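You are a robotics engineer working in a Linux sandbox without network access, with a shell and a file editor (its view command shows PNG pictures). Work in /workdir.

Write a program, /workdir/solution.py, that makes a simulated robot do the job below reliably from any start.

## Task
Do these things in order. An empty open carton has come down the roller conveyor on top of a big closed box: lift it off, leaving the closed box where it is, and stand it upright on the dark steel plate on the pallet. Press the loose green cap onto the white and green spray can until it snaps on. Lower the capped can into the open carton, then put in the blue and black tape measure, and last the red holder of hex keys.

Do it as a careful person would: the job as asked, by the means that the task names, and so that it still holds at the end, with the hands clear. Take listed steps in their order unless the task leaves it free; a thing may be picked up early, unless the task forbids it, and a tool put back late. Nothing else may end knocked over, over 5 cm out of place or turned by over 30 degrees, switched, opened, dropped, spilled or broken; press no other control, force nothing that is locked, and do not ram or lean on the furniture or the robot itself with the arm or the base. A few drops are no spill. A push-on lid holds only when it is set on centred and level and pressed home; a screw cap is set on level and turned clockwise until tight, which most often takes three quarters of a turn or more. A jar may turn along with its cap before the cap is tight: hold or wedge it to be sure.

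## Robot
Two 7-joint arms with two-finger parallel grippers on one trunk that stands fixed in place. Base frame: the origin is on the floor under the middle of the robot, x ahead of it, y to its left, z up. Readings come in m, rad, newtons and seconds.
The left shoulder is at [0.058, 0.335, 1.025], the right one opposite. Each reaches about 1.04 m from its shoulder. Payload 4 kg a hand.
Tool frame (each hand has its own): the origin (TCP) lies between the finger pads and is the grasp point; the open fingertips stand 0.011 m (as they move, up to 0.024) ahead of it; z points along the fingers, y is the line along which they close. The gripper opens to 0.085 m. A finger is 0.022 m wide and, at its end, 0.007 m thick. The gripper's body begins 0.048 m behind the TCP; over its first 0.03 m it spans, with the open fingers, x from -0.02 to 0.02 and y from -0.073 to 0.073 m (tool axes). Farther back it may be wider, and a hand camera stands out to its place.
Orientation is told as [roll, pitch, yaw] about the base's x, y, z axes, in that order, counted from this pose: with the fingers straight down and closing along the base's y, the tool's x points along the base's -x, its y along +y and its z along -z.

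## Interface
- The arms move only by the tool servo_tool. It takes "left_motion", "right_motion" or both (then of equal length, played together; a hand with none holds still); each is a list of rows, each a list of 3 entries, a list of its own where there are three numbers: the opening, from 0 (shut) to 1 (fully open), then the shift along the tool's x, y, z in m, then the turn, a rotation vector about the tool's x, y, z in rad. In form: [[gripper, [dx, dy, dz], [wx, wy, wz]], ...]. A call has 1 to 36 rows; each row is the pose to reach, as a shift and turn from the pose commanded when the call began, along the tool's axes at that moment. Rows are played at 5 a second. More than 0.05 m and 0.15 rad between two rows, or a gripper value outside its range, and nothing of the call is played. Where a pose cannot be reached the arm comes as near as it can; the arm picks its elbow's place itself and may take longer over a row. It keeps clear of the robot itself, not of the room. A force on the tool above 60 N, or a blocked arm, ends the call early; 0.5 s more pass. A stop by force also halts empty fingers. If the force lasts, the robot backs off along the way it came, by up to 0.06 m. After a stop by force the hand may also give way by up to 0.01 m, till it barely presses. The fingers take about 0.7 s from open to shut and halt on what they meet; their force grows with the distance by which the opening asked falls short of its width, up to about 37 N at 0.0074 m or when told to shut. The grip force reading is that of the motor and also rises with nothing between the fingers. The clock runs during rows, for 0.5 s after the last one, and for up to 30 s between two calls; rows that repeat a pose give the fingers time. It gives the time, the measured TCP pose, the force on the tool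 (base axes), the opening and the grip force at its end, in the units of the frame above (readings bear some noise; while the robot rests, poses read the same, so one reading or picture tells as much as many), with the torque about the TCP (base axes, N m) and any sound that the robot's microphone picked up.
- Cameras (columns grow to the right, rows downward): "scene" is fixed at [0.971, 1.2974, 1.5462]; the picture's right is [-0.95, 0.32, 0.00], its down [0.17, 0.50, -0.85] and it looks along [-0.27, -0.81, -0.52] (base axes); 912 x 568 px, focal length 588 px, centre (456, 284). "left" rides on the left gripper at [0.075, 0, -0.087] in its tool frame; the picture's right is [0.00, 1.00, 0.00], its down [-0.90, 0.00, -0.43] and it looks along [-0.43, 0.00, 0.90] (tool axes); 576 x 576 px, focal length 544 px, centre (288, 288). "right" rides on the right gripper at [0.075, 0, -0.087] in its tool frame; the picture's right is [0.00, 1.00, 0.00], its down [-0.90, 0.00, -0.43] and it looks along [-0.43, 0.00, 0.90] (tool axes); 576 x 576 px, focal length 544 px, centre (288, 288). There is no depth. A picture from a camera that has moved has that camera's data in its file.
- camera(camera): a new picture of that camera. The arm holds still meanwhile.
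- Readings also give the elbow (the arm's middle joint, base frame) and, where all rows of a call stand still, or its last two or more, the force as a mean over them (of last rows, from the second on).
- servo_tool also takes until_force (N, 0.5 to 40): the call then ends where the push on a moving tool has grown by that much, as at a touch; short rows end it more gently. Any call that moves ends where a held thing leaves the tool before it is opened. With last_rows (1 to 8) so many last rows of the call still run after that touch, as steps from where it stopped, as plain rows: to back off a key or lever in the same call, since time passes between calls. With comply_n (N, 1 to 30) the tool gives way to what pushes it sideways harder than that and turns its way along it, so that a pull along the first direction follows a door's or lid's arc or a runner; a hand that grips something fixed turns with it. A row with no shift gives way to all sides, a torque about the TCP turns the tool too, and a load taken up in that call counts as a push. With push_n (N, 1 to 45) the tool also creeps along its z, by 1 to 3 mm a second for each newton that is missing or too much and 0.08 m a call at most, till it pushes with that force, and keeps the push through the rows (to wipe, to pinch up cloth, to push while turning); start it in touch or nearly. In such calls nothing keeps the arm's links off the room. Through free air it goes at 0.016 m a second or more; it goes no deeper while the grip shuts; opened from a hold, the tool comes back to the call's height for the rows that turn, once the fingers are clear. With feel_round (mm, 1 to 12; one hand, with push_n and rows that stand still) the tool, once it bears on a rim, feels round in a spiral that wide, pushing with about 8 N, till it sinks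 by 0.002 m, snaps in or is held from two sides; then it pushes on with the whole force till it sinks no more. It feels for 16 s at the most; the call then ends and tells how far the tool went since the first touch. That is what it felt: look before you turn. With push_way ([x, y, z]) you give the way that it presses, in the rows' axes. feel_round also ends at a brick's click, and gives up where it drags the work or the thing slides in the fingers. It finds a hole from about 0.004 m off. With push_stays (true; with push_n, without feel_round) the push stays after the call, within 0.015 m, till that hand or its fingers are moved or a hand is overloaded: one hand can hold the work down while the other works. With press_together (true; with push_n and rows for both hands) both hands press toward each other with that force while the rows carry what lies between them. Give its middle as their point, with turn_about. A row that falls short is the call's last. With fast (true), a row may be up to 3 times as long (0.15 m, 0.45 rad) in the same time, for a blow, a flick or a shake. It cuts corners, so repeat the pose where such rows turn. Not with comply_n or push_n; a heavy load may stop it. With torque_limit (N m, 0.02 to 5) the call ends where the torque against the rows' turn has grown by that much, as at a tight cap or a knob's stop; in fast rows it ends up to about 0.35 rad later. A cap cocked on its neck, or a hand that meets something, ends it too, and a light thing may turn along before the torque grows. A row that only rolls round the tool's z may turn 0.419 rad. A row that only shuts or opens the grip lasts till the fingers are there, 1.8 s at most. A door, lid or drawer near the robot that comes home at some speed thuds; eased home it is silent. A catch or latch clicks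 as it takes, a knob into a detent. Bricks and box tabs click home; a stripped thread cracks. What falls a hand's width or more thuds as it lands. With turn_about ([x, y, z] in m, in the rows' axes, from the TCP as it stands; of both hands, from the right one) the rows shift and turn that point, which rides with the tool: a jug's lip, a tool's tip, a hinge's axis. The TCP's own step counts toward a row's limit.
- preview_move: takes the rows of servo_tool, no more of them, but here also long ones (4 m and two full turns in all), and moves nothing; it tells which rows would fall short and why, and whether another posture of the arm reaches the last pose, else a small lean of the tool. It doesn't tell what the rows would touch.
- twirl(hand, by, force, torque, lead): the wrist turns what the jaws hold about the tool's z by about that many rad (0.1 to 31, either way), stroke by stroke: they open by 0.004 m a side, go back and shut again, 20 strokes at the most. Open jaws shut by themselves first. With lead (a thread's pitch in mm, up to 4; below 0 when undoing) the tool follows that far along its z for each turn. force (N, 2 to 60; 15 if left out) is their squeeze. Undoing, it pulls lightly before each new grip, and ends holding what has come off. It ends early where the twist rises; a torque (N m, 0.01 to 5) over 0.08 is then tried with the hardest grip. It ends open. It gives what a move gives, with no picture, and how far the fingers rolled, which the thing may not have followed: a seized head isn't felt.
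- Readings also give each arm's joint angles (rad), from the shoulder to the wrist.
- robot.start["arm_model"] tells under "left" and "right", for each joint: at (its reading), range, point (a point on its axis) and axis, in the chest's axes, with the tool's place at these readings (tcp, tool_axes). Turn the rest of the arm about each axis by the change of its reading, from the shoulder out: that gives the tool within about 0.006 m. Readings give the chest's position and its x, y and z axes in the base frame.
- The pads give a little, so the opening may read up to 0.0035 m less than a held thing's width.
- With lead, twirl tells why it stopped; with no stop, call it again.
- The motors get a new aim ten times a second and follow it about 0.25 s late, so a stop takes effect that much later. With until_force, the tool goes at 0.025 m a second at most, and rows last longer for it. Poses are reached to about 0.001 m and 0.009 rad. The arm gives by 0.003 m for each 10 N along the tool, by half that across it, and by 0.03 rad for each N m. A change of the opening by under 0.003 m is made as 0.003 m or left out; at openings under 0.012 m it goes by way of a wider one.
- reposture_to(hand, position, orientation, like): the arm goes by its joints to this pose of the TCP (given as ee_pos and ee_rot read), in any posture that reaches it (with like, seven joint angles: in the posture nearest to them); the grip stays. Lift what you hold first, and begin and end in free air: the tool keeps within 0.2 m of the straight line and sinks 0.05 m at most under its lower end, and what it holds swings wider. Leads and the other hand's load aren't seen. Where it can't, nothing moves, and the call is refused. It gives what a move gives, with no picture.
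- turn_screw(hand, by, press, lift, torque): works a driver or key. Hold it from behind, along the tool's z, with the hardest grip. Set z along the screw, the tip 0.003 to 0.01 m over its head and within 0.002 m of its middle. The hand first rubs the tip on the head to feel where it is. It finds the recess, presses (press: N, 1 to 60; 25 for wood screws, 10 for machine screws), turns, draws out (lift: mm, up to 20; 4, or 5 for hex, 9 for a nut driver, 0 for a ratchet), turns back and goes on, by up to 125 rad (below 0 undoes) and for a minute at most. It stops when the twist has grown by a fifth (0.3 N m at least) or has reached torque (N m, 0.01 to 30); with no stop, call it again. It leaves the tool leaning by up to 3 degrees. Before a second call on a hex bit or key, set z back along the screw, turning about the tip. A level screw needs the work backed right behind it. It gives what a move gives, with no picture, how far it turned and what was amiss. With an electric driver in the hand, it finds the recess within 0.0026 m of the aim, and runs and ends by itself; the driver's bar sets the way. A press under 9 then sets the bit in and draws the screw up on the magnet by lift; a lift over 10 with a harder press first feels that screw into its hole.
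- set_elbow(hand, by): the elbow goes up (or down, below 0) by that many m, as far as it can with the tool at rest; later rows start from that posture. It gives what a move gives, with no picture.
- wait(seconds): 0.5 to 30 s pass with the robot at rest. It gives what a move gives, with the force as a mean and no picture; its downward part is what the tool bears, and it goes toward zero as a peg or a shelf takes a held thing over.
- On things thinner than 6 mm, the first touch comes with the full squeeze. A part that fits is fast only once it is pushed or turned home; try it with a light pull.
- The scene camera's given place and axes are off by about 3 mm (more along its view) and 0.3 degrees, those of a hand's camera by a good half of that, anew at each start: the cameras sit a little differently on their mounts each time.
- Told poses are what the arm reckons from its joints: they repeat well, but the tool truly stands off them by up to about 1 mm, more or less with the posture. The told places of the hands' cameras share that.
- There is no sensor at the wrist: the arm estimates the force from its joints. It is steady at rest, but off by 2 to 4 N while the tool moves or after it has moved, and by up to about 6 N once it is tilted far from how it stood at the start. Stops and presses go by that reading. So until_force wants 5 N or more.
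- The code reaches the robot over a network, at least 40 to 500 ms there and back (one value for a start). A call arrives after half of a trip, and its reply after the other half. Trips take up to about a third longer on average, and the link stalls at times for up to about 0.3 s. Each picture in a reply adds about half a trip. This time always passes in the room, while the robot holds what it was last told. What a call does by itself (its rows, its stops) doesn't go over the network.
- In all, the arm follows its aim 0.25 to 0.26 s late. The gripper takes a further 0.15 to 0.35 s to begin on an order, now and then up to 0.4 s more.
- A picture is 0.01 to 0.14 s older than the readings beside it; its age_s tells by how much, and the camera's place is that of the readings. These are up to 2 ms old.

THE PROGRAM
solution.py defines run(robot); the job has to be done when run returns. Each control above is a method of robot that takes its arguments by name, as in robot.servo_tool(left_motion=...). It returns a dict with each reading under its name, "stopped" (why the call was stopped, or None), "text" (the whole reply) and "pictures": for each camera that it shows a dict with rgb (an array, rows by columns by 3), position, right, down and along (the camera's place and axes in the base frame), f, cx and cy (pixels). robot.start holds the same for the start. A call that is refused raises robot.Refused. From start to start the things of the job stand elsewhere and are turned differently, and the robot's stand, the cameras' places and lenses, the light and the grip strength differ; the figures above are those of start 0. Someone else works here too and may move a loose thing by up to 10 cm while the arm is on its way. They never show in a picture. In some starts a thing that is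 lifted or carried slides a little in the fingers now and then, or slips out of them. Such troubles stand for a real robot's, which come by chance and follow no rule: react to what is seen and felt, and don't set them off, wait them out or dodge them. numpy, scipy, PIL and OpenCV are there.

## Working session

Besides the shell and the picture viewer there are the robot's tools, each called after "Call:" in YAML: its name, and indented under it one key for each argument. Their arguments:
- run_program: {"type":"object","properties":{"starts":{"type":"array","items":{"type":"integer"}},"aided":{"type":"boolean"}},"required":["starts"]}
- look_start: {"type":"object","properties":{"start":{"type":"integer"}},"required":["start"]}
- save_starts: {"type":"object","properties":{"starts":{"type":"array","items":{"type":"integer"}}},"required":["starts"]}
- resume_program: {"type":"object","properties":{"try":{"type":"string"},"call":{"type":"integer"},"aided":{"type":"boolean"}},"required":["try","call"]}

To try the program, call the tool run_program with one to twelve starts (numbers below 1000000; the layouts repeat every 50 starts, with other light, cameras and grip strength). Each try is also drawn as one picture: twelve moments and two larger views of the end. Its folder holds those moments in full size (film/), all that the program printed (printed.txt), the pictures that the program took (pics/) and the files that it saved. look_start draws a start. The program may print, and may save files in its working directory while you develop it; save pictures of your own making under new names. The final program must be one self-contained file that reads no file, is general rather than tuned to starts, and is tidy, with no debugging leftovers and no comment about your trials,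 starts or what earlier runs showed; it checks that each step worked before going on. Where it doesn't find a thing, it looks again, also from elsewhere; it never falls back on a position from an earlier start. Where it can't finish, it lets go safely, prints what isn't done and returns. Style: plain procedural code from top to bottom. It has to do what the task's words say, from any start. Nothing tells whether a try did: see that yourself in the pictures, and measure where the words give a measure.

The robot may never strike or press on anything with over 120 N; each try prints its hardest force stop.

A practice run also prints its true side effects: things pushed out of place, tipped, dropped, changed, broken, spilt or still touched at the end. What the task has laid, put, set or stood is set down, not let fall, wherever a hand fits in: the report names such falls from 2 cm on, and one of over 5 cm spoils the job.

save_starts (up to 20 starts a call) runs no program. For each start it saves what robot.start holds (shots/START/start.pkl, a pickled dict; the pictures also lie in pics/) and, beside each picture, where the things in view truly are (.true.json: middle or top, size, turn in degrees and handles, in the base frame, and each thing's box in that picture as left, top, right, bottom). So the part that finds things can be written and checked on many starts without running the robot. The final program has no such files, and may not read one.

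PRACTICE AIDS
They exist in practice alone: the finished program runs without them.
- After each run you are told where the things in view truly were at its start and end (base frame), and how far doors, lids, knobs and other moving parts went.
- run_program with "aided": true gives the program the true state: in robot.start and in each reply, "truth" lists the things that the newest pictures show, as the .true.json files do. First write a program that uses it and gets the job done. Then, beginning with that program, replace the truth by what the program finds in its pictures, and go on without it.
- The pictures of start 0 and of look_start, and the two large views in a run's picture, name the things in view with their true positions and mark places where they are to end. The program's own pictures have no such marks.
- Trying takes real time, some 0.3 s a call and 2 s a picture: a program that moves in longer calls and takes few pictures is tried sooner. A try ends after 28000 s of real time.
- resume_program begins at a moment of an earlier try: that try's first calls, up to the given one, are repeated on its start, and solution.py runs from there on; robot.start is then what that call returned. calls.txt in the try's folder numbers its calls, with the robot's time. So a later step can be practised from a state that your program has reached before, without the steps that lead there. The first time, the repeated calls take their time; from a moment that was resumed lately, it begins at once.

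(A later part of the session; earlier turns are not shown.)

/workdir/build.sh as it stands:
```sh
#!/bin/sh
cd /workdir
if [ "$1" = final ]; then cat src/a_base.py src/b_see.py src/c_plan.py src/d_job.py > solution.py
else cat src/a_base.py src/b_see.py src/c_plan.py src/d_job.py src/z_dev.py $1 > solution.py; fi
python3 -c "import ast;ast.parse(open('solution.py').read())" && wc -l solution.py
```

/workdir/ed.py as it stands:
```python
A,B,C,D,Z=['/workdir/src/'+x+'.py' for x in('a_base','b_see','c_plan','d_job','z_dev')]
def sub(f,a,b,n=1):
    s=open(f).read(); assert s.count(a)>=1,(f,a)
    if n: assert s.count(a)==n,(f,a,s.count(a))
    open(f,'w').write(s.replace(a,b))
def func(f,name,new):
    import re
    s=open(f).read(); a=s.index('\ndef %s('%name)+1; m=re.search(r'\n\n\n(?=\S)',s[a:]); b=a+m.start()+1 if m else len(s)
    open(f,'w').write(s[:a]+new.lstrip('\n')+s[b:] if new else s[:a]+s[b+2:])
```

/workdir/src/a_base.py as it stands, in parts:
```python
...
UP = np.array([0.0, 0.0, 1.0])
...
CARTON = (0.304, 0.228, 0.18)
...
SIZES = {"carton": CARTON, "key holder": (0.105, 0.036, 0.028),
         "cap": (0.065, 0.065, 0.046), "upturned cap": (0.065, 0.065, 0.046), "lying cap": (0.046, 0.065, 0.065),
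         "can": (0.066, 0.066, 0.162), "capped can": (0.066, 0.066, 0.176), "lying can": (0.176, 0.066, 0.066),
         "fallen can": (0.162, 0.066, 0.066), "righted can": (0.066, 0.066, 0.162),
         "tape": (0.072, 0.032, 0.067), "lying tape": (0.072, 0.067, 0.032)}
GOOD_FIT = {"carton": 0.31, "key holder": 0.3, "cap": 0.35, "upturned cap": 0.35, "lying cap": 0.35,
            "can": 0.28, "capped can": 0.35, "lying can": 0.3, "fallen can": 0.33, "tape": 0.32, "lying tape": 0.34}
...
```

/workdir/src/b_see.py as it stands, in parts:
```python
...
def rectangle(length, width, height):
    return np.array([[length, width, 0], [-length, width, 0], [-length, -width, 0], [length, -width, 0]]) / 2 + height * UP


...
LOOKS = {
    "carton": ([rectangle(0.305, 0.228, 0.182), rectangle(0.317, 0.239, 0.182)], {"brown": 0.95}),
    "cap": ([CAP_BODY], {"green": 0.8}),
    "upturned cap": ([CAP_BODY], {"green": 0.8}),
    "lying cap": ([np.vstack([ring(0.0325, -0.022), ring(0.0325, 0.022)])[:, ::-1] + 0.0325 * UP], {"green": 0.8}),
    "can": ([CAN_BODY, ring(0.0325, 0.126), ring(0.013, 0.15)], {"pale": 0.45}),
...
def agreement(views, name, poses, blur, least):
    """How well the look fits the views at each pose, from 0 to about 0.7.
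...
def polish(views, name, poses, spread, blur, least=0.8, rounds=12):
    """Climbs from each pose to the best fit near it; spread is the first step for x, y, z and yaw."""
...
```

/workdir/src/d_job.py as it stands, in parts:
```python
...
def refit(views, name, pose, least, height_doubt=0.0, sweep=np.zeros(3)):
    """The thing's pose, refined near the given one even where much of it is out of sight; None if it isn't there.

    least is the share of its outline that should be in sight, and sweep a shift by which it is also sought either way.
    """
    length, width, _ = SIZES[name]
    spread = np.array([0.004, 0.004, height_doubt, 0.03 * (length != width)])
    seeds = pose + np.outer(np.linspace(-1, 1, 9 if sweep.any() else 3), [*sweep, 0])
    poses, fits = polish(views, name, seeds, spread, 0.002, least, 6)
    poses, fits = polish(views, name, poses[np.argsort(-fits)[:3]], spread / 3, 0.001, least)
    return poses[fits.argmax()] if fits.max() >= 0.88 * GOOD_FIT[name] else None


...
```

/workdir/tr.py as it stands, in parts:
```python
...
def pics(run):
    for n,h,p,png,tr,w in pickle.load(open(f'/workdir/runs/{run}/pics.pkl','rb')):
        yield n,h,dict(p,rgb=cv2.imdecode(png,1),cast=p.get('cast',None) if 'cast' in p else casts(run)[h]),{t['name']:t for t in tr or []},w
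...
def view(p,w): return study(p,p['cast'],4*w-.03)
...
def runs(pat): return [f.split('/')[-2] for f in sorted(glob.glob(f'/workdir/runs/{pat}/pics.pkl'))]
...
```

```bash
cd /workdir && cat > t33.py <<'EOF'
from t32 import *
import pickle
def collect(run):
    res=[]
    L=open(f'/workdir/runs/{run}/log.txt').read().split('\n'); cs=[]
    for i,l in enumerate(L):
        if 'refit carton' in l and 'PIC' in L[i-1] and 'PIC' in L[i-3]:
            cs.append((int(re.search(r'#(\d+)',L[i-3]).group(1)),int(re.search(r'#(\d+)',L[i-1]).group(1))))
    P={x[0]:x for x in pics(run)}
    for k1,k2 in cs:
        t=P[k2][3].get('open cardboard box')
        if t is None: continue
        res.append((run,k1,P[k2][1],[(P[k][2],P[k][4]) for k in (k2,k1)],t))
    return res
R=[r for p in('042*','045*','046*','047*','049*','050*') for r in runs(p)]
out=sum(map(collect,R),[])
pickle.dump(out,open('/workdir/v/walls.pkl','wb')); print(len(out))
EOF
python3 t33.py; cat > t34.py <<'EOF'
from tr import *
import sys
from multiprocessing import Pool
W=pickle.load(open('/workdir/v/walls.pkl','rb'))
base=LOOKS['carton'][0]
V={'carton':None,'w1':base+[rectangle(0.348,0.267,0.092)],'w2':base+[rectangle(0.348,0.267,0.105)]}
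for k,o in V.items():
    if o: LOOKS[k]=(o,LOOKS['carton'][1]); SIZES[k]=CARTON; GOOD_FIT[k]=0.0
GOOD_FIT['carton']=0
def job(i):
    run,k1,hand,ps,t=W[i]
    views=[view(*p) for p in ps]
    zt=t['centre'][2]-0.09
    true=np.array([*t['centre'][:2],zt,np.radians(t['yaw'])])
    hover=hand=='right' and zt>0.8
    nom=np.array([0.576,0,0.728+0.21,0]) if hover else true+np.random.default_rng(i).normal(size=4)*[.004,.004,.006,.01]
    r=[]
    for k in V:
        p=refit(views,k,nom,0.24,0.003,sweep=0.035*UP)
        f=agreement(views,k,p[None],0.001,0.24)[0]
        a=np.array(ps[0][0]['right']); 
        r.append([(p[:3]-true[:3])@a*1000,(p[2]-zt)*1000,f*100])
    return r
if __name__=='__main__':
    with Pool(2) as pool: out=np.array(pool.map(job,range(len(W))))
    np.set_printoptions(precision=1,suppress=True,linewidth=200)
    for hand in('left','right'):
        m=np.array([w[2]==hand for w in W]); a=out[m]
        print(hand,m.sum())
        for j,k in enumerate(V): print(' ',k,'mean',a[:,j].mean(0),'sd',a[:,j].std(0),'min',a[:,j].min(0),'max',a[:,j].max(0))
    for w,o in zip(W,out):
        if abs(o[:,1]).max()>16: print(w[0],w[1],w[2],w[4]['tilt'],o[:,1],o[:,2])
EOF
time python3 t34.py
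```

```text
150
left 72
  carton mean [-4.4 -6.  47. ] sd [2.2 7.9 3.3] min [-10.5 -21.4  41.4] max [ 0.6 13.1 56. ]
  w1 mean [ 0.  10.6 38.8] sd [ 2.9 13.2  3.3] min [ -4.9 -15.4  30.3] max [10.9 61.  47.1]
  w2 mean [ 3.3 17.7 40. ] sd [ 5.7 17.5  4.2] min [-4.4 -5.4 31.6] max [14.2 50.  48.9]
right 78
  carton mean [-1.5  1.7 56.7] sd [ 4.9 10.2  3.4] min [-15.6 -14.2  44.1] max [14.7 56.9 62.9]
  w1 mean [-1.1 -2.9 49.7] sd [ 3.1 10.5  6.1] min [-19.3 -19.5  29. ] max [ 2.9 28.4 59.5]
  w2 mean [-1.6 -3.5 47.2] sd [ 3.1 14.   4.8] min [-16.1 -31.6  31.9] max [ 2.6 43.  57.5]
042_start85 21 left 0 [-9.5 52.5 42.3] [48.1 39.1 44.4]
042_start87 21 left 0 [-15.   26.3  43.7] [48.2 36.4 43.6]
042_start89 21 left 0 [-4.  16.8  3.2] [47.2 39.5 38.5]
042_start89 32 right 0 [ -3.9 -15.6 -20.6] [59.9 54.9 46.4]
042_start90 23 left 0 [-15.1  29.7   4.7] [48.1 32.9 41. ]
042_start90 34 right 1 [ -7.3  -8.5 -21.8] [60.7 53.6 47.8]
042_start91 21 left 0 [-4.4 41.6 40.5] [50.8 40.4 43.6]
042_start92 34 right 8 [11.9 15.6 37.7] [52.9 33.2 34.7]
042_start93 26 left 0 [-7.7 19.2 45.4] [48.9 39.2 44.5]
042_start94 21 left 0 [-14.7  14.4  46.3] [47.4 35.7 44.3]
045_start100 39 right 0 [ -4.1 -16.5  -4.1] [60.  48.2 48.6]
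045_start100 59 right 0 [ -4.  -16.5  -4.4] [61.3 57.7 55.3]
045_start102 21 left 0 [ 5.1 -2.4 39. ] [47.  39.7 40.3]
045_start103 21 left 0 [-16.    7.9  43.1] [46.4 40.4 45.9]
045_start104 34 right 0 [ -0.9 -14.7 -25.6] [60.5 55.1 49.2]
045_start105 21 left 0 [-15.  -15.4  43.2] [47.  31.6 47.3]
045_start106 21 left 0 [10.5 16.4 15.5] [42.8 38.5 35.9]
045_start107 26 left 0 [ 0.9 16.1  1.9] [43.  39.5 38.6]
045_start107 37 right 1 [ -1.8 -13.6 -31.6] [54.8 50.4 45.3]
045_start108 28 left 0 [ 0.7 14.3 36.9] [51.4 42.4 46.7]
045_start98 21 left 0 [-6.9 11.7 38.7] [49.5 39.9 47.6]
046_start104 23 left 0 [-16.7  14.5   4.4] [48.3 40.2 40.6]
046_start108 28 left 0 [-12.5   1.8  37.1] [53.1 47.1 47. ]
046_start110 32 right 1 [ -4.6  -4.3 -17. ] [54.7 52.1 49.7]
046_start111 21 left 0 [-12.9  20.2  15.5] [50.  34.  36.1]
046_start111 32 right 1 [ -4.3  -4.2 -16.4] [59.5 54.3 50.5]
046_start112 32 right 0 [ -3.  -16.4  -3.9] [58.6 54.9 46.9]
046_start113 26 left 0 [-1.1 -1.7 36.7] [45.6 41.8 47.7]
046_start114 21 left 0 [-8.9 19.2 13.2] [46.3 34.4 36.4]
046_start115 23 left 0 [-16.6  -1.6  39.6] [50.4 43.5 43.4]
046_start75 21 left 0 [-10.6   6.7  38.1] [45.6 37.6 46.1]
046_start90 23 left 0 [-9.6 46.  -0.4] [51.7 36.8 41.3]
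046_start90 34 right 0 [ -5.5 -19.5 -19.4] [59.9 54.6 48.5]
046_start95 21 left 0 [-6.1 16.6 10.7] [47.7 40.8 34.3]
047_start116 23 left 0 [ 0.4  6.3 30.6] [49.5 36.6 42.5]
047_start116 34 right 9 [ 7.9 25.  11.4] [48.5 36.2 31.9]
047_start117 34 right 3 [  4.8 -16.7  43. ] [58.3 39.5 41.7]
047_start118 21 left 0 [10.7 61.   6.3] [45.6 39.  38.9]
047_start119 35 right 10 [19.3  7.2 19.2] [54.1 29.  35.7]
047_start120 21 left 0 [-16.8  13.1   7.9] [44.4 40.5 36.8]
047_start121 21 left 0 [-16.9  12.   39.5] [50.6 39.1 38.2]
047_start123 21 left 0 [ 5.9 17.7  2.6] [43.2 34.8 37.8]
047_start124 21 left 0 [-4.  14.9 50. ] [48.4 36.8 48.9]
047_start126 34 right 7 [12.9 28.4 38.7] [55.5 36.5 39.3]
047_start127 21 left 0 [-8.2 14.5 18.4] [48.2 37.1 36. ]
049_start128 23 left 0 [-12.3  -8.   42.3] [47.8 41.5 47.6]
049_start129 21 left 0 [-5.9 16.3  6.9] [43.6 37.8 37.2]
049_start132 23 left 0 [-21.4  -0.2  32.3] [52.5 37.1 43.2]
049_start132 34 right 3 [16.9 -3.3  2.5] [56.4 46.8 47. ]
049_start133 34 right 6 [ 7.8 22.2  9. ] [53.4 40.  42.9]
049_start134 34 right 0 [  0.5   0.4 -26.7] [57.9 53.8 46.4]
049_start136 21 left 0 [ 1.1  1.4 36.5] [49.7 39.  45.4]
049_start137 21 left 0 [-16.7  19.2  41.5] [56.  35.2 42.3]
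049_start137 32 right 1 [ -4.2 -16.7 -16.9] [57.5 54.6 50.4]
049_start138 21 left 0 [ 5.7 23.5 40.2] [48.6 34.6 43.3]
050_start140 34 right 0 [ -2.7 -17.6 -16.7] [61.8 54.4 49.7]
050_start142 23 left 0 [-9.8  9.2 44.3] [45.6 38.3 47.1]
050_start142 34 right 7 [ 9.9 24.7 24.6] [54.9 33.7 35. ]
050_start146 23 left 0 [-7.4 10.3 36.8] [44.2 41.4 45.8]
050_start146 34 right 4 [56.9  8.1  8.2] [44.1 47.2 39.2]
050_start146 45 right 4 [ 5.4  5.7 16.8] [58.  46.7 39.3]
050_start146 56 right 4 [54.1  5.8 17.5] [45.2 47.  39.9]
050_start149 21 left 0 [-9.5 20.3  5.7] [45.2 33.9 34.7]
050_start151 21 left 0 [-4.5 13.7 50. ] [51.  40.2 42.3]
real	4m57.420s
user	5m39.181s
sys	0m10.968s
```

```bash
cd /workdir && cat > t35.py <<'EOF'
from tr import *
import sys
from multiprocessing import Pool
W=pickle.load(open('/workdir/v/walls.pkl','rb'))
def rf(views,pose,across,nz,na,wa,keep=3,blur=0.002):
    spread=np.array([.004,.004,.003,.03])
    seeds=np.array([pose+[*(a*across+z*UP),0] for z in np.linspace(-.035,.035,nz) for a in np.linspace(-wa,wa,na)])
    poses,fits=polish(views,'carton',seeds,spread,blur,.24,6)
    poses,fits=polish(views,'carton',poses[np.argsort(-fits)[:keep]],spread/3,0.001,.24)
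    return poses[fits.argmax()],fits.max()
V={'old':(9,1,0),'27':(27,1,0,6),'9x3':(9,3,.012,6)}
def job(i):
    run,k1,hand,ps,t=W[i]
    views=[view(*p) for p in ps]
    zt=t['centre'][2]-0.09
    true=np.array([*t['centre'][:2],zt,np.radians(t['yaw'])])
    hover=hand=='right' and zt>0.8
    nom=np.array([0.576,0,0.728+0.21,0]) if hover else true+np.random.default_rng(i).normal(size=4)*[.004,.004,.006,.01]
    r=[]; a=np.array(ps[0][0]['right'])
    for k in V:
        t0=time.time(); p,f=rf(views,nom,a,*V[k])
        r.append([(p[:3]-true[:3])@a*1000,(p[2]-zt)*1000,f*100,time.time()-t0])
    return r
if __name__=='__main__':
    with Pool(2) as pool: out=np.array(pool.map(job,range(len(W))))
    np.set_printoptions(precision=1,suppress=True,linewidth=200)
    for hand in('left','right'):
        m=np.array([w[2]==hand for w in W]); a=out[m]
        print(hand,m.sum())
        for j,k in enumerate(V): print(' ',k,'mean',a[:,j].mean(0),'sd',a[:,j].std(0),'min',a[:,j].min(0),'max',a[:,j].max(0))
    for w,o in zip(W,out):
        if o[:,1].max()>14 or o[:,1].min()<-22: print(w[0],w[1],w[2],w[4]['tilt'],o[:,1],o[:,2])
EOF
time python3 t35.py
```

```text
left 72
  old mean [-4.4 -6.  47.   0.8] sd [2.2 7.9 3.3 0.3] min [-10.5 -21.4  41.4   0.3] max [ 0.6 13.1 56.   2. ]
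  27 mean [-4.3 -6.9 47.4  1.1] sd [2.5 7.9 2.8 0.4] min [ -9.8 -25.4  42.9   0.5] max [ 2.2 10.6 54.3  2.1]
  9x3 mean [-4.5 -7.7 47.3  1.1] sd [2.4 8.6 2.6 0.4] min [ -8.9 -21.2  42.3   0.6] max [ 0.5 15.4 53.8  2.2]
right 78
  old mean [-1.5  1.7 56.6  0.8] sd [ 4.9 10.2  3.8  0.3] min [-15.6 -14.2  40.2   0.4] max [14.7 56.9 62.9  1.5]
  27 mean [-2.3  0.3 57.1  1.1] sd [4.1 5.3 3.1 0.3] min [-15.8 -21.7  45.3   0.6] max [ 2.5 20.1 63.1  2. ]
  9x3 mean [-2.   0.2 57.2  1.1] sd [4.2 6.1 2.8 0.3] min [-15.8 -13.3  48.9   0.6] max [ 5.7 20.  63.1  2.4]
045_start98 21 left 0 [-6.9  6.6 15.4] [49.5 48.9 47.9]
047_start119 35 right 10 [19.3 20.1 20. ] [54.1 55.4 55.4]
049_start132 34 right 3 [16.9 -0.8 17.2] [53.2 52.  53.5]
050_start144 21 left 0 [ -5.  -25.4  -4.7] [44.3 43.4 42.3]
050_start146 34 right 4 [56.9  7.1  7.1] [40.2 55.4 57.7]
050_start146 56 right 4 [54.1  5.2  5.1] [41.5 58.5 58.5]
real	3m52.729s
user	5m44.955s
sys	0m9.790s
```

```bash
cd /workdir && cat > e52.py <<'EOF'
from ed import *
sub(D,'9 if sweep.any() else 3','25 if sweep.any() else 5')
sub(D,'poses[np.argsort(-fits)[:3]], spread / 3','poses[np.argsort(-fits)[:5]], spread / 3')
EOF
python3 e52.py && ./build.sh
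```

```text
1399 solution.py
```

Call:
run_program:
  starts: [152,153,154,155,156,157,158,159,160,161,162,163]
  aided: true

```text
start 152: the program ran to its end; ended at 342 s after 147 calls; force stops 0; side effects: none; picture: runs/051_start152/film.png
truly, at the start (base frame, m): open cardboard box middle [0.922, 0.478, 0.93], turned -135.0 degrees; steel plate top [0.629, -0.912, 0.728], turned -135.0 degrees; chain lube can middle [0.506, -0.54, 0.809], turned -80.0 degrees; tape measure middle [0.85, -0.486, 0.761], turned -113.0 degrees; hex key set middle [0.734, -0.591, 0.742], turned -25.0 degrees; cardboard box middle [0.926, 0.477, 0.695], turned -135.0 degrees
truly, at the end (base frame, m): open cardboard box middle [0.341, -0.801, 0.818], turned 119.0 degrees; steel plate top [0.629, -0.912, 0.728], turned -135.0 degrees; chain lube can middle [0.339, -0.715, 0.815], turned -65.0 degrees; tape measure middle [0.393, -0.823, 0.767], turned 74.0 degrees; hex key set middle [0.322, -0.815, 0.748], turned -60.0 degrees; cardboard box middle [0.926, 0.477, 0.695], turned -135.0 degrees; lid middle [0.339, -0.715, 0.887], turned -164.0 degrees
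All done.

start 153: the program ran to its end; ended at 315 s after 126 calls; force stops 0; side effects: none; picture: runs/051_start153/film.png
truly, at the start (base frame, m): open cardboard box middle [0.887, 0.443, 0.93], turned -135.0 degrees; steel plate top [0.594, -0.947, 0.728], turned -135.0 degrees; chain lube can middle [0.518, -0.609, 0.809], turned 93.0 degrees; tape measure middle [0.798, -0.507, 0.761], turned -172.0 degrees; hex key set middle [0.696, -0.624, 0.742], turned 148.0 degrees; cardboard box middle [0.89, 0.442, 0.695], turned -135.0 degrees
truly, at the end (base frame, m): open cardboard box middle [0.329, -0.819, 0.818], turned 119.0 degrees; steel plate top [0.594, -0.947, 0.728], turned -135.0 degrees; chain lube can middle [0.33, -0.733, 0.815], turned 108.0 degrees; tape measure middle [0.38, -0.865, 0.767], turned 74.0 degrees; hex key set middle [0.314, -0.84, 0.748], turned 119.0 degrees; cardboard box middle [0.89, 0.442, 0.695], turned -135.0 degrees; lid middle [0.33, -0.733, 0.887], turned -151.0 degrees
All done.

start 154: the program ran to its end; ended at 284 s after 128 calls; force stops 0; side effects: none; picture: runs/051_start154/film.png
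truly, at the start (base frame, m): open cardboard box middle [0.364, 0.84, 0.93], turned -90.0 degrees; chain lube can middle [0.598, -0.154, 0.809], turned -11.0 degrees; tape measure middle [0.724, -0.151, 0.761], turned -15.0 degrees; hex key set middle [0.884, -0.205, 0.742], turned -164.0 degrees; cardboard box middle [0.367, 0.842, 0.695], turned -90.0 degrees
truly, at the end (base frame, m): open cardboard box middle [0.763, -0.495, 0.818], turned 89.0 degrees; steel plate top [1.14, -0.35, 0.728], turned -90.0 degrees; chain lube can middle [0.697, -0.431, 0.815], turned -27.0 degrees; tape measure middle [0.782, -0.517, 0.767], turned -1.0 degrees; hex key set middle [0.815, -0.436, 0.748], turned -135.0 degrees; cardboard box middle [0.367, 0.842, 0.695], turned -90.0 degrees; lid middle [0.697, -0.431, 0.887], turned -122.0 degrees
All done.

start 155: the program ran to its end; ended at 286 s after 127 calls; force stops 0; side effects: none; picture: runs/051_start155/film.png
truly, at the start (base frame, m): open cardboard box middle [0.887, 0.443, 0.93], turned -135.0 degrees; steel plate top [0.594, -0.947, 0.728], turned -135.0 degrees; chain lube can middle [0.305, -0.561, 0.809], turned 46.0 degrees; tape measure middle [0.519, -0.437, 0.761], turned -92.0 degrees; hex key set middle [0.422, -0.589, 0.742], turned 57.0 degrees; cardboard box middle [0.89, 0.442, 0.695], turned -135.0 degrees
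truly, at the end (base frame, m): open cardboard box middle [0.295, -0.893, 0.818], turned 69.0 degrees; steel plate top [0.594, -0.947, 0.728], turned -135.0 degrees; chain lube can middle [0.28, -0.802, 0.815], turned 26.0 degrees; tape measure middle [0.246, -0.918, 0.767], turned -66.0 degrees; hex key set middle [0.317, -0.889, 0.748], turned 69.0 degrees; cardboard box middle [0.89, 0.442, 0.695], turned -135.0 degrees; lid middle [0.28, -0.802, 0.887], turned 160.0 degrees
All done.

start 156: the program ran to its end; ended at 305 s after 126 calls; force stops 0; side effects: none; picture: runs/051_start156/film.png
truly, at the start (base frame, m): open cardboard box middle [0.922, 0.478, 0.93], turned -135.0 degrees; steel plate top [0.629, -0.912, 0.728], turned -135.0 degrees; chain lube can middle [0.528, -0.371, 0.809], turned 62.0 degrees; tape measure middle [0.657, -0.528, 0.761], turned 171.0 degrees; hex key set middle [0.466, -0.552, 0.742], turned -125.0 degrees; cardboard box middle [0.926, 0.477, 0.695], turned -135.0 degrees
truly, at the end (base frame, m): open cardboard box middle [0.301, -0.804, 0.818], turned 119.0 degrees; steel plate top [0.629, -0.912, 0.728], turned -135.0 degrees; chain lube can middle [0.221, -0.762, 0.815], turned -43.0 degrees; tape measure middle [0.292, -0.862, 0.767], turned 165.0 degrees; hex key set middle [0.314, -0.784, 0.748], turned 119.0 degrees; cardboard box middle [0.926, 0.477, 0.695], turned -135.0 degrees; lid middle [0.221, -0.762, 0.887], turned 107.0 degrees
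All done.

start 157: the program ran to its end; ended at 305 s after 131 calls; force stops 0; side effects: none; picture: runs/051_start157/film.png
truly, at the start (base frame, m): open cardboard box middle [0.922, 0.478, 0.93], turned -135.0 degrees; steel plate top [0.63, -0.912, 0.728], turned -135.0 degrees; chain lube can middle [0.379, -0.428, 0.809], turned 177.0 degrees; tape measure middle [0.752, -0.476, 0.761], turned -11.0 degrees; hex key set middle [0.702, -0.331, 0.742], turned -88.0 degrees; cardboard box middle [0.926, 0.477, 0.695], turned -135.0 degrees
truly, at the end (base frame, m): open cardboard box middle [0.322, -0.803, 0.818], turned 109.0 degrees; steel plate top [0.63, -0.912, 0.728], turned -135.0 degrees; chain lube can middle [0.337, -0.711, 0.815], turned 167.0 degrees; tape measure middle [0.348, -0.849, 0.767], turned -116.0 degrees; hex key set middle [0.291, -0.792, 0.748], turned -71.0 degrees; cardboard box middle [0.926, 0.477, 0.695], turned -135.0 degrees; lid middle [0.337, -0.711, 0.887], turned -174.0 degrees
All done.

start 158: the program ran to its end; ended at 298 s after 133 calls; force stops 0; side effects: none; picture: runs/051_start158/film.png
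truly, at the start (base frame, m): open cardboard box middle [0.922, 0.478, 0.93], turned -135.0 degrees; steel plate top [0.63, -0.912, 0.728], turned -135.0 degrees; chain lube can middle [0.401, -0.374, 0.809], turned -83.0 degrees; tape measure middle [0.602, -0.402, 0.761], turned -35.0 degrees; hex key set middle [0.446, -0.617, 0.742], turned 85.0 degrees; cardboard box middle [0.926, 0.477, 0.695], turned -135.0 degrees
truly, at the end (base frame, m): open cardboard box middle [0.298, -0.885, 0.818], turned 69.0 degrees; steel plate top [0.63, -0.912, 0.728], turned -135.0 degrees; chain lube can middle [0.281, -0.79, 0.815], turned -148.0 degrees; tape measure middle [0.256, -0.911, 0.767], turned -65.0 degrees; hex key set middle [0.323, -0.88, 0.748], turned 69.0 degrees; cardboard box middle [0.926, 0.477, 0.695], turned -135.0 degrees; lid middle [0.281, -0.79, 0.887], turned 149.0 degrees
All done.

start 159: the program ran to its end; ended at 297 s after 128 calls; force stops 0; side effects: none; picture: runs/051_start159/film.png
truly, at the start (base frame, m): open cardboard box middle [0.922, 0.407, 0.93], turned -135.0 degrees; chain lube can middle [0.477, -0.469, 0.809], turned -93.0 degrees; tape measure middle [0.68, -0.383, 0.761], turned 59.0 degrees; hex key set middle [0.633, -0.623, 0.742], turned -4.0 degrees; cardboard box middle [0.926, 0.407, 0.695], turned -135.0 degrees
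truly, at the end (base frame, m): open cardboard box middle [0.371, -0.775, 0.818], turned 140.0 degrees; chain lube can middle [0.28, -0.76, 0.815], turned -164.0 degrees; tape measure middle [0.374, -0.831, 0.767], turned 4.0 degrees; hex key set middle [0.376, -0.751, 0.748], turned -40.0 degrees; cardboard box middle [0.926, 0.407, 0.695], turned -135.0 degrees; lid middle [0.28, -0.76, 0.887], turned 140.0 degrees
All done.

start 160: the program ran to its end; ended at 297 s after 127 calls; force stops 0; side effects: none; picture: runs/051_start160/film.png
truly, at the start (base frame, m): open cardboard box middle [0.922, 0.478, 0.93], turned -135.0 degrees; steel plate top [0.63, -0.912, 0.728], turned -135.0 degrees; chain lube can middle [0.533, -0.411, 0.809], turned 10.0 degrees; tape measure middle [0.71, -0.526, 0.761], turned 167.0 degrees; hex key set middle [0.659, -0.353, 0.742], turned -135.0 degrees; cardboard box middle [0.926, 0.477, 0.695], turned -135.0 degrees
truly, at the end (base frame, m): open cardboard box middle [0.326, -0.816, 0.818], turned 109.0 degrees; steel plate top [0.63, -0.912, 0.728], turned -135.0 degrees; chain lube can middle [0.335, -0.726, 0.815], turned 0.0 degrees; tape measure middle [0.363, -0.864, 0.767], turned 64.0 degrees; hex key set middle [0.3, -0.818, 0.748], turned 109.0 degrees; cardboard box middle [0.926, 0.477, 0.695], turned -135.0 degrees; lid middle [0.335, -0.726, 0.887], turned -174.0 degrees
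All done.

start 161: the program ran to its end; ended at 310 s after 125 calls; force stops 0; side effects: none; picture: runs/051_start161/film.png
truly, at the start (base frame, m): open cardboard box middle [0.922, 0.478, 0.93], turned -135.0 degrees; steel plate top [0.63, -0.912, 0.728], turned -135.0 degrees; chain lube can middle [0.559, -0.435, 0.809], turned 125.0 degrees; tape measure middle [0.746, -0.459, 0.761], turned 98.0 degrees; hex key set middle [0.601, -0.568, 0.742], turned 140.0 degrees; cardboard box middle [0.926, 0.477, 0.695], turned -135.0 degrees
truly, at the end (base frame, m): open cardboard box middle [0.355, -0.785, 0.818], turned 109.0 degrees; steel plate top [0.63, -0.912, 0.728], turned -135.0 degrees; chain lube can middle [0.375, -0.698, 0.815], turned 114.0 degrees; tape measure middle [0.384, -0.849, 0.767], turned 65.0 degrees; hex key set middle [0.331, -0.784, 0.748], turned 110.0 degrees; cardboard box middle [0.926, 0.477, 0.695], turned -135.0 degrees; lid middle [0.375, -0.698, 0.887], turned -174.0 degrees
All done.

start 162: the program ran to its end; ended at 345 s after 126 calls; force stops 0; side effects: none; picture: runs/051_start162/film.png
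truly, at the start (base frame, m): open cardboard box middle [0.887, 0.442, 0.93], turned -135.0 degrees; steel plate top [0.594, -0.948, 0.728], turned -135.0 degrees; chain lube can middle [0.651, -0.524, 0.809], turned 103.0 degrees; tape measure middle [0.637, -0.361, 0.761], turned -90.0 degrees; hex key set middle [0.499, -0.658, 0.742], turned 106.0 degrees; cardboard box middle [0.89, 0.442, 0.695], turned -135.0 degrees
truly, at the end (base frame, m): open cardboard box middle [0.288, -0.818, 0.818], turned 109.0 degrees; steel plate top [0.594, -0.948, 0.728], turned -135.0 degrees; chain lube can middle [0.307, -0.734, 0.815], turned 93.0 degrees; tape measure middle [0.338, -0.844, 0.767], turned -116.0 degrees; hex key set middle [0.263, -0.818, 0.748], turned 109.0 degrees; cardboard box middle [0.89, 0.442, 0.695], turned -135.0 degrees; lid middle [0.307, -0.734, 0.887], turned -161.0 degrees
All done.

start 163: the program ran to its end; ended at 321 s after 132 calls; force stops 0; side effects: none; picture: runs/051_start163/film.png
truly, at the start (base frame, m): open cardboard box middle [0.887, 0.443, 0.93], turned -135.0 degrees; steel plate top [0.594, -0.947, 0.728], turned -135.0 degrees; chain lube can middle [0.312, -0.455, 0.809], turned -46.0 degrees; tape measure middle [0.393, -0.421, 0.761], turned -59.0 degrees; hex key set middle [0.635, -0.602, 0.742], turned -8.0 degrees; cardboard box middle [0.89, 0.442, 0.695], turned -135.0 degrees
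truly, at the end (base frame, m): open cardboard box middle [0.323, -0.807, 0.818], turned 89.0 degrees; steel plate top [0.594, -0.947, 0.728], turned -135.0 degrees; chain lube can middle [0.363, -0.725, 0.815], turned -61.0 degrees; tape measure middle [0.355, -0.849, 0.767], turned -135.0 degrees; hex key set middle [0.295, -0.791, 0.748], turned -91.0 degrees; cardboard box middle [0.89, 0.442, 0.695], turned -135.0 degrees; lid middle [0.363, -0.725, 0.887], turned 179.0 degrees
All done.
```

```bash
cd /workdir && ./build.sh final && grep -n -i "truth\|pickle\|open(\|_log\|trial\b\|start [0-9]" solution.py; cp solution.py final_v1.py; rm -rf src_v7; cp -r src src_v7
```

```text
1350 solution.py
```

Call:
run_program:
  starts: [200,201,202,203,204,205,206,207,208,209,210,211]

```text
start 200: the program ran to its end; ended at 368 s after 168 calls; force stops 0; side effects: none; picture: runs/052_start200/film.png
truly, at the start (base frame, m): open cardboard box middle [0.922, 0.478, 0.93], turned -135.0 degrees; steel plate top [0.63, -0.912, 0.728], turned -135.0 degrees; chain lube can middle [0.424, -0.376, 0.809], turned 140.0 degrees; tape measure middle [0.712, -0.416, 0.761], turned -97.0 degrees; hex key set middle [0.508, -0.457, 0.742], turned 40.0 degrees; cardboard box middle [0.926, 0.477, 0.695], turned -135.0 degrees
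truly, at the end (base frame, m): open cardboard box middle [0.319, -0.797, 0.818], turned 109.0 degrees; steel plate top [0.63, -0.912, 0.728], turned -135.0 degrees; chain lube can middle [0.336, -0.706, 0.815], turned 120.0 degrees; tape measure middle [0.359, -0.828, 0.767], turned 64.0 degrees; hex key set middle [0.292, -0.786, 0.748], turned -72.0 degrees; cardboard box middle [0.926, 0.477, 0.695], turned -135.0 degrees; lid middle [0.336, -0.706, 0.887], turned -167.0 degrees
The capped can slipped out of the right hand.
The fingers did not close well on the key holder.
All done.

start 201: the program ran to its end; ended at 466 s after 211 calls; force stops 0; side effects: none; picture: runs/052_start201/film.png
truly, at the start (base frame, m): open cardboard box middle [0.922, 0.407, 0.93], turned -135.0 degrees; steel plate top [0.629, -0.983, 0.728], turned -135.0 degrees; chain lube can middle [0.453, -0.566, 0.809], turned 7.0 degrees; tape measure middle [0.764, -0.467, 0.761], turned 107.0 degrees; hex key set middle [0.652, -0.571, 0.742], turned 106.0 degrees; cardboard box middle [0.926, 0.407, 0.695], turned -135.0 degrees
truly, at the end (base frame, m): open cardboard box middle [0.311, -0.932, 0.818], turned 128.0 degrees; steel plate top [0.629, -0.983, 0.728], turned -135.0 degrees; chain lube can middle [0.224, -0.903, 0.815], turned -60.0 degrees; tape measure middle [0.349, -0.992, 0.767], turned 173.0 degrees; hex key set middle [0.323, -0.91, 0.748], turned 128.0 degrees; cardboard box middle [0.926, 0.407, 0.695], turned -135.0 degrees; lid middle [0.224, -0.903, 0.887], turned 128.0 degrees
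The key holder slipped out of the right hand.
The key holder slipped out of the right hand.
The fingers did not close well on the key holder.
The key holder is out of reach.
The key holder is out of reach.
All done.

start 202: the program ran to its end; ended at 308 s after 145 calls; force stops 0; side effects: none; picture: runs/052_start202/film.png
truly, at the start (base frame, m): open cardboard box middle [0.922, 0.478, 0.93], turned -135.0 degrees; steel plate top [0.63, -0.912, 0.728], turned -135.0 degrees; chain lube can middle [0.506, -0.539, 0.809], turned -80.0 degrees; tape measure middle [0.851, -0.486, 0.761], turned -113.0 degrees; hex key set middle [0.734, -0.591, 0.742], turned -25.0 degrees; cardboard box middle [0.926, 0.477, 0.695], turned -135.0 degrees
truly, at the end (base frame, m): open cardboard box middle [0.371, -0.774, 0.818], turned 169.0 degrees; steel plate top [0.63, -0.912, 0.728], turned -135.0 degrees; chain lube can middle [0.303, -0.72, 0.815], turned -105.0 degrees; tape measure middle [0.418, -0.752, 0.767], turned 125.0 degrees; hex key set middle [0.368, -0.803, 0.748], turned -11.0 degrees; cardboard box middle [0.926, 0.477, 0.695], turned -135.0 degrees; lid middle [0.303, -0.72, 0.887], turned 155.0 degrees
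All done.

start 203: the program ran to its end; ended at 285 s after 126 calls; force stops 0; side effects: none; picture: runs/052_start203/film.png
truly, at the start (base frame, m): open cardboard box middle [0.887, 0.443, 0.93], turned -135.0 degrees; steel plate top [0.594, -0.947, 0.728], turned -135.0 degrees; chain lube can middle [0.518, -0.609, 0.809], turned 93.0 degrees; tape measure middle [0.798, -0.507, 0.761], turned -172.0 degrees; hex key set middle [0.696, -0.624, 0.742], turned 148.0 degrees; cardboard box middle [0.89, 0.442, 0.695], turned -135.0 degrees
truly, at the end (base frame, m): open cardboard box middle [0.305, -0.817, 0.818], turned 109.0 degrees; steel plate top [0.594, -0.947, 0.728], turned -135.0 degrees; chain lube can middle [0.32, -0.724, 0.815], turned 97.0 degrees; tape measure middle [0.33, -0.872, 0.767], turned 64.0 degrees; hex key set middle [0.277, -0.825, 0.748], turned -161.0 degrees; cardboard box middle [0.89, 0.442, 0.695], turned -135.0 degrees; lid middle [0.32, -0.724, 0.887], turned -162.0 degrees
All done.

start 204: the program ran to its end; ended at 399 s after 192 calls; force stops 0; side effects: none; picture: runs/052_start204/film.png
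truly, at the start (base frame, m): open cardboard box middle [0.364, 0.84, 0.93], turned -90.0 degrees; steel plate top [1.14, -0.35, 0.728], turned -90.0 degrees; chain lube can middle [0.598, -0.154, 0.809], turned -11.0 degrees; tape measure middle [0.724, -0.151, 0.761], turned -15.0 degrees; hex key set middle [0.884, -0.205, 0.742], turned -164.0 degrees; cardboard box middle [0.367, 0.842, 0.695], turned -90.0 degrees
truly, at the end (base frame, m): open cardboard box middle [0.701, -0.577, 0.818], turned 88.0 degrees; steel plate top [1.14, -0.35, 0.728], turned -90.0 degrees; chain lube can middle [0.639, -0.511, 0.815], turned -28.0 degrees; tape measure middle [0.737, -0.66, 0.75], turned -47.0 degrees; hex key set middle [0.744, -0.566, 0.748], turned -137.0 degrees; cardboard box middle [0.367, 0.842, 0.695], turned -90.0 degrees; lid middle [0.639, -0.511, 0.887], turned -102.0 degrees
The cap slipped out of the right hand.
The tape slipped out of the right hand.
The lying tape is out of reach.
The lying tape is out of reach.
All done.

start 205: the program ran to its end; ended at 322 s after 143 calls; force stops 0; side effects: none; picture: runs/052_start205/film.png
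truly, at the start (base frame, m): open cardboard box middle [0.887, 0.442, 0.93], turned -135.0 degrees; chain lube can middle [0.305, -0.561, 0.809], turned 46.0 degrees; tape measure middle [0.519, -0.437, 0.761], turned -92.0 degrees; hex key set middle [0.422, -0.589, 0.742], turned 57.0 degrees; cardboard box middle [0.89, 0.442, 0.695], turned -135.0 degrees
truly, at the end (base frame, m): open cardboard box middle [0.297, -0.887, 0.818], turned 69.0 degrees; steel plate top [0.594, -0.948, 0.728], turned -135.0 degrees; chain lube can middle [0.282, -0.797, 0.815], turned 25.0 degrees; tape measure middle [0.248, -0.912, 0.767], turned -66.0 degrees; hex key set middle [0.321, -0.889, 0.748], turned 69.0 degrees; cardboard box middle [0.89, 0.442, 0.695], turned -135.0 degrees; lid middle [0.282, -0.797, 0.887], turned 160.0 degrees
The fingers did not close well on the key holder.
All done.

start 206: the program ran to its end; ended at 282 s after 126 calls; force stops 0; side effects: none; picture: runs/052_start206/film.png
truly, at the start (base frame, m): open cardboard box middle [0.922, 0.478, 0.93], turned -135.0 degrees; chain lube can middle [0.528, -0.37, 0.809], turned 62.0 degrees; tape measure middle [0.657, -0.528, 0.761], turned 171.0 degrees; hex key set middle [0.466, -0.552, 0.742], turned -125.0 degrees; cardboard box middle [0.926, 0.477, 0.695], turned -135.0 degrees
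truly, at the end (base frame, m): open cardboard box middle [0.309, -0.821, 0.818], turned 119.0 degrees; steel plate top [0.63, -0.912, 0.728], turned -135.0 degrees; chain lube can middle [0.225, -0.777, 0.815], turned -43.0 degrees; tape measure middle [0.304, -0.872, 0.767], turned 164.0 degrees; hex key set middle [0.317, -0.792, 0.748], turned 119.0 degrees; cardboard box middle [0.926, 0.477, 0.695], turned -135.0 degrees; lid middle [0.225, -0.777, 0.887], turned 106.0 degrees
All done.

start 207: the program ran to its end; ended at 436 s after 222 calls; force stops 0; side effects: none; picture: runs/052_start207/film.png
truly, at the start (base frame, m): open cardboard box middle [0.922, 0.478, 0.93], turned -135.0 degrees; steel plate top [0.63, -0.912, 0.728], turned -135.0 degrees; chain lube can middle [0.379, -0.428, 0.809], turned 177.0 degrees; tape measure middle [0.752, -0.476, 0.761], turned -11.0 degrees; hex key set middle [0.702, -0.331, 0.742], turned -88.0 degrees; cardboard box middle [0.926, 0.477, 0.695], turned -135.0 degrees
truly, at the end (base frame, m): open cardboard box middle [0.324, -0.816, 0.818], turned 90.0 degrees; steel plate top [0.63, -0.912, 0.728], turned -135.0 degrees; chain lube can middle [0.365, -0.734, 0.815], turned 147.0 degrees; tape measure middle [0.345, -0.868, 0.767], turned -135.0 degrees; hex key set middle [0.297, -0.798, 0.748], turned -91.0 degrees; cardboard box middle [0.926, 0.477, 0.695], turned -135.0 degrees; lid middle [0.365, -0.734, 0.887], turned 169.0 degrees
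The tape slipped out of the right hand.
The tape slipped out of the right hand.
The tape slipped out of the right hand.
The key holder slipped out of the right hand.
The key holder slipped out of the right hand.
All done.

start 208: the program ran to its end; ended at 341 s after 152 calls; force stops 0; side effects: none; picture: runs/052_start208/film.png
truly, at the start (base frame, m): open cardboard box middle [0.922, 0.478, 0.93], turned -135.0 degrees; chain lube can middle [0.401, -0.374, 0.809], turned -83.0 degrees; tape measure middle [0.602, -0.402, 0.761], turned -35.0 degrees; hex key set middle [0.446, -0.617, 0.742], turned 85.0 degrees; cardboard box middle [0.926, 0.477, 0.695], turned -135.0 degrees
truly, at the end (base frame, m): open cardboard box middle [0.297, -0.881, 0.818], turned 69.0 degrees; steel plate top [0.63, -0.912, 0.728], turned -135.0 degrees; chain lube can middle [0.284, -0.788, 0.815], turned -148.0 degrees; tape measure middle [0.247, -0.902, 0.767], turned -66.0 degrees; hex key set middle [0.322, -0.884, 0.748], turned 69.0 degrees; cardboard box middle [0.926, 0.477, 0.695], turned -135.0 degrees; lid middle [0.284, -0.788, 0.887], turned 148.0 degrees
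The tape slipped out of the right hand.
All done.

start 209: the program ran to its end; ended at 299 s after 129 calls; force stops 0; side effects: none; picture: runs/052_start209/film.png
truly, at the start (base frame, m): open cardboard box middle [0.922, 0.407, 0.93], turned -135.0 degrees; steel plate top [0.63, -0.983, 0.728], turned -135.0 degrees; chain lube can middle [0.477, -0.469, 0.809], turned -93.0 degrees; tape measure middle [0.68, -0.383, 0.761], turned 59.0 degrees; hex key set middle [0.633, -0.623, 0.742], turned -4.0 degrees; cardboard box middle [0.926, 0.407, 0.695], turned -135.0 degrees
truly, at the end (base frame, m): open cardboard box middle [0.36, -0.792, 0.818], turned 129.0 degrees; steel plate top [0.63, -0.983, 0.728], turned -135.0 degrees; chain lube can middle [0.273, -0.763, 0.815], turned -173.0 degrees; tape measure middle [0.354, -0.854, 0.767], turned -5.0 degrees; hex key set middle [0.373, -0.781, 0.748], turned -51.0 degrees; cardboard box middle [0.926, 0.407, 0.695], turned -135.0 degrees; lid middle [0.273, -0.763, 0.887], turned 130.0 degrees
All done.

start 210: the program ran to its end; ended at 289 s after 127 calls; force stops 0; side effects: none; picture: runs/052_start210/film.png
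truly, at the start (base frame, m): open cardboard box middle [0.922, 0.478, 0.93], turned -135.0 degrees; steel plate top [0.63, -0.912, 0.728], turned -135.0 degrees; chain lube can middle [0.533, -0.411, 0.809], turned 10.0 degrees; tape measure middle [0.71, -0.526, 0.761], turned 167.0 degrees; hex key set middle [0.659, -0.353, 0.742], turned -135.0 degrees; cardboard box middle [0.926, 0.477, 0.695], turned -135.0 degrees
truly, at the end (base frame, m): open cardboard box middle [0.353, -0.796, 0.818], turned 79.0 degrees; steel plate top [0.63, -0.912, 0.728], turned -135.0 degrees; chain lube can middle [0.32, -0.705, 0.815], turned -30.0 degrees; tape measure middle [0.328, -0.845, 0.767], turned 124.0 degrees; hex key set middle [0.377, -0.778, 0.748], turned 79.0 degrees; cardboard box middle [0.926, 0.477, 0.695], turned -135.0 degrees; lid middle [0.32, -0.705, 0.887], turned 156.0 degrees
All done.

start 211: the program ran to its end; ended at 280 s after 125 calls; force stops 0; side effects: none; picture: runs/052_start211/film.png
truly, at the start (base frame, m): open cardboard box middle [0.922, 0.478, 0.93], turned -135.0 degrees; steel plate top [0.63, -0.912, 0.728], turned -135.0 degrees; chain lube can middle [0.559, -0.435, 0.809], turned 125.0 degrees; tape measure middle [0.746, -0.459, 0.761], turned 98.0 degrees; hex key set middle [0.601, -0.568, 0.742], turned 140.0 degrees; cardboard box middle [0.926, 0.477, 0.695], turned -135.0 degrees
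truly, at the end (base frame, m): open cardboard box middle [0.359, -0.8, 0.818], turned 99.0 degrees; steel plate top [0.63, -0.912, 0.728], turned -135.0 degrees; chain lube can middle [0.39, -0.717, 0.815], turned 105.0 degrees; tape measure middle [0.378, -0.871, 0.767], turned 55.0 degrees; hex key set middle [0.334, -0.799, 0.748], turned 99.0 degrees; cardboard box middle [0.926, 0.477, 0.695], turned -135.0 degrees; lid middle [0.39, -0.717, 0.887], turned 175.0 degrees
All done.
```

```bash
cd /workdir && cat > chk.py <<'EOF'
import numpy as np
R={200:([.319,-.797,109],[.336,-.706],[.359,-.828],[.292,-.786],[.63,-.912,-135]),
201:([.311,-.932,128],[.224,-.903],[.349,-.992],[.323,-.91],[.629,-.983,-135]),
202:([.371,-.774,169],[.303,-.72],[.418,-.752],[.368,-.803],[.63,-.912,-135]),
203:([.305,-.817,109],[.32,-.724],[.33,-.872],[.277,-.825],[.594,-.947,-135]),
204:([.701,-.577,88],[.639,-.511],[.737,-.66],[.744,-.566],[1.14,-.35,-90]),
205:([.297,-.887,69],[.282,-.797],[.248,-.912],[.321,-.889],[.594,-.948,-135]),
206:([.309,-.821,119],[.225,-.777],[.304,-.872],[.317,-.792],[.63,-.912,-135]),
207:([.324,-.816,90],[.365,-.734],[.345,-.868],[.297,-.798],[.63,-.912,-135]),
208:([.297,-.881,69],[.284,-.788],[.247,-.902],[.322,-.884],[.63,-.912,-135]),
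209:([.36,-.792,129],[.273,-.763],[.354,-.854],[.373,-.781],[.63,-.983,-135]),
210:([.353,-.796,79],[.32,-.705],[.328,-.845],[.377,-.778],[.63,-.912,-135]),
211:([.359,-.8,99],[.39,-.717],[.378,-.871],[.334,-.799],[.63,-.912,-135])}
def rot(d): a=np.radians(d); return np.array([[np.cos(a),-np.sin(a)],[np.sin(a),np.cos(a)]])
for k,(c,*it,p) in R.items():
    m=[(np.array([.152,.114])-abs((np.array(i)-c[:2])@rot(c[2]))).min() for i in it]
    cs=np.array([[x*.152,y*.114] for x in(1,-1) for y in(1,-1)])@rot(c[2]).T+c[:2]
    print(k,'middles inside walls by',np.round(m,3),'carton corners from plate middle',np.round(abs((cs-p[:2])@rot(p[2])).max(0),3))
EOF
python3 chk.py; grep -h -A8 '"steel plate"' shots/5/*.true.json shots/5/pics/*.true.json 2>/dev/null | head -20 | tr -d ' \n' | cut -c1-400
```

```text
200 middles inside walls by [0.068 0.086 0.092] carton corners from plate middle [0.308 0.488]
201 middles inside walls by [0.063 0.081 0.091] carton corners from plate middle [0.32  0.426]
202 middles inside walls by [0.074 0.083 0.085] carton corners from plate middle [0.265 0.47 ]
203 middles inside walls by [0.069 0.092 0.085] carton corners from plate middle [0.282 0.483]
204 middles inside walls by [0.05  0.07  0.071] carton corners from plate middle [0.383 0.558]
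205 middles inside walls by [0.068 0.077 0.091] carton corners from plate middle [0.352 0.419]
206 middles inside walls by [0.062 0.085 0.093] carton corners from plate middle [0.314 0.469]
207 middles inside walls by [0.07  0.093 0.087] carton corners from plate middle [0.337 0.472]
208 middles inside walls by [0.069 0.075 0.09 ] carton corners from plate middle [0.399 0.423]
209 middles inside walls by [0.065 0.07  0.097] carton corners from plate middle [0.185 0.489]
210 middles inside walls by [0.064 0.099 0.094] carton corners from plate middle [0.304 0.457]
211 middles inside walls by [0.07  0.079 0.089] carton corners from plate middle [0.294 0.461]
{"time_s":0.0,"things":[{"name":"opencardboardbox","centre":[0.887,0.443,0.93],"size":[0.348,0.267,0.18],"yaw":-135.0,"tilt":0,"foot_top_z":[0.84,1.02],"box":[478,484,535,576]},{"name":"steelplate","top":[0.594,-0.947,0.728],"size":[0.94,1.12],"yaw":-135.0},{"name":"chainlubecan","centre":[0.305,-0.561,0.809],"size":[0.066,0.066,0.162],"yaw":46.0,"tilt":0,"foot_top_z":[0.728,0.889]},{"name":"tapem
```

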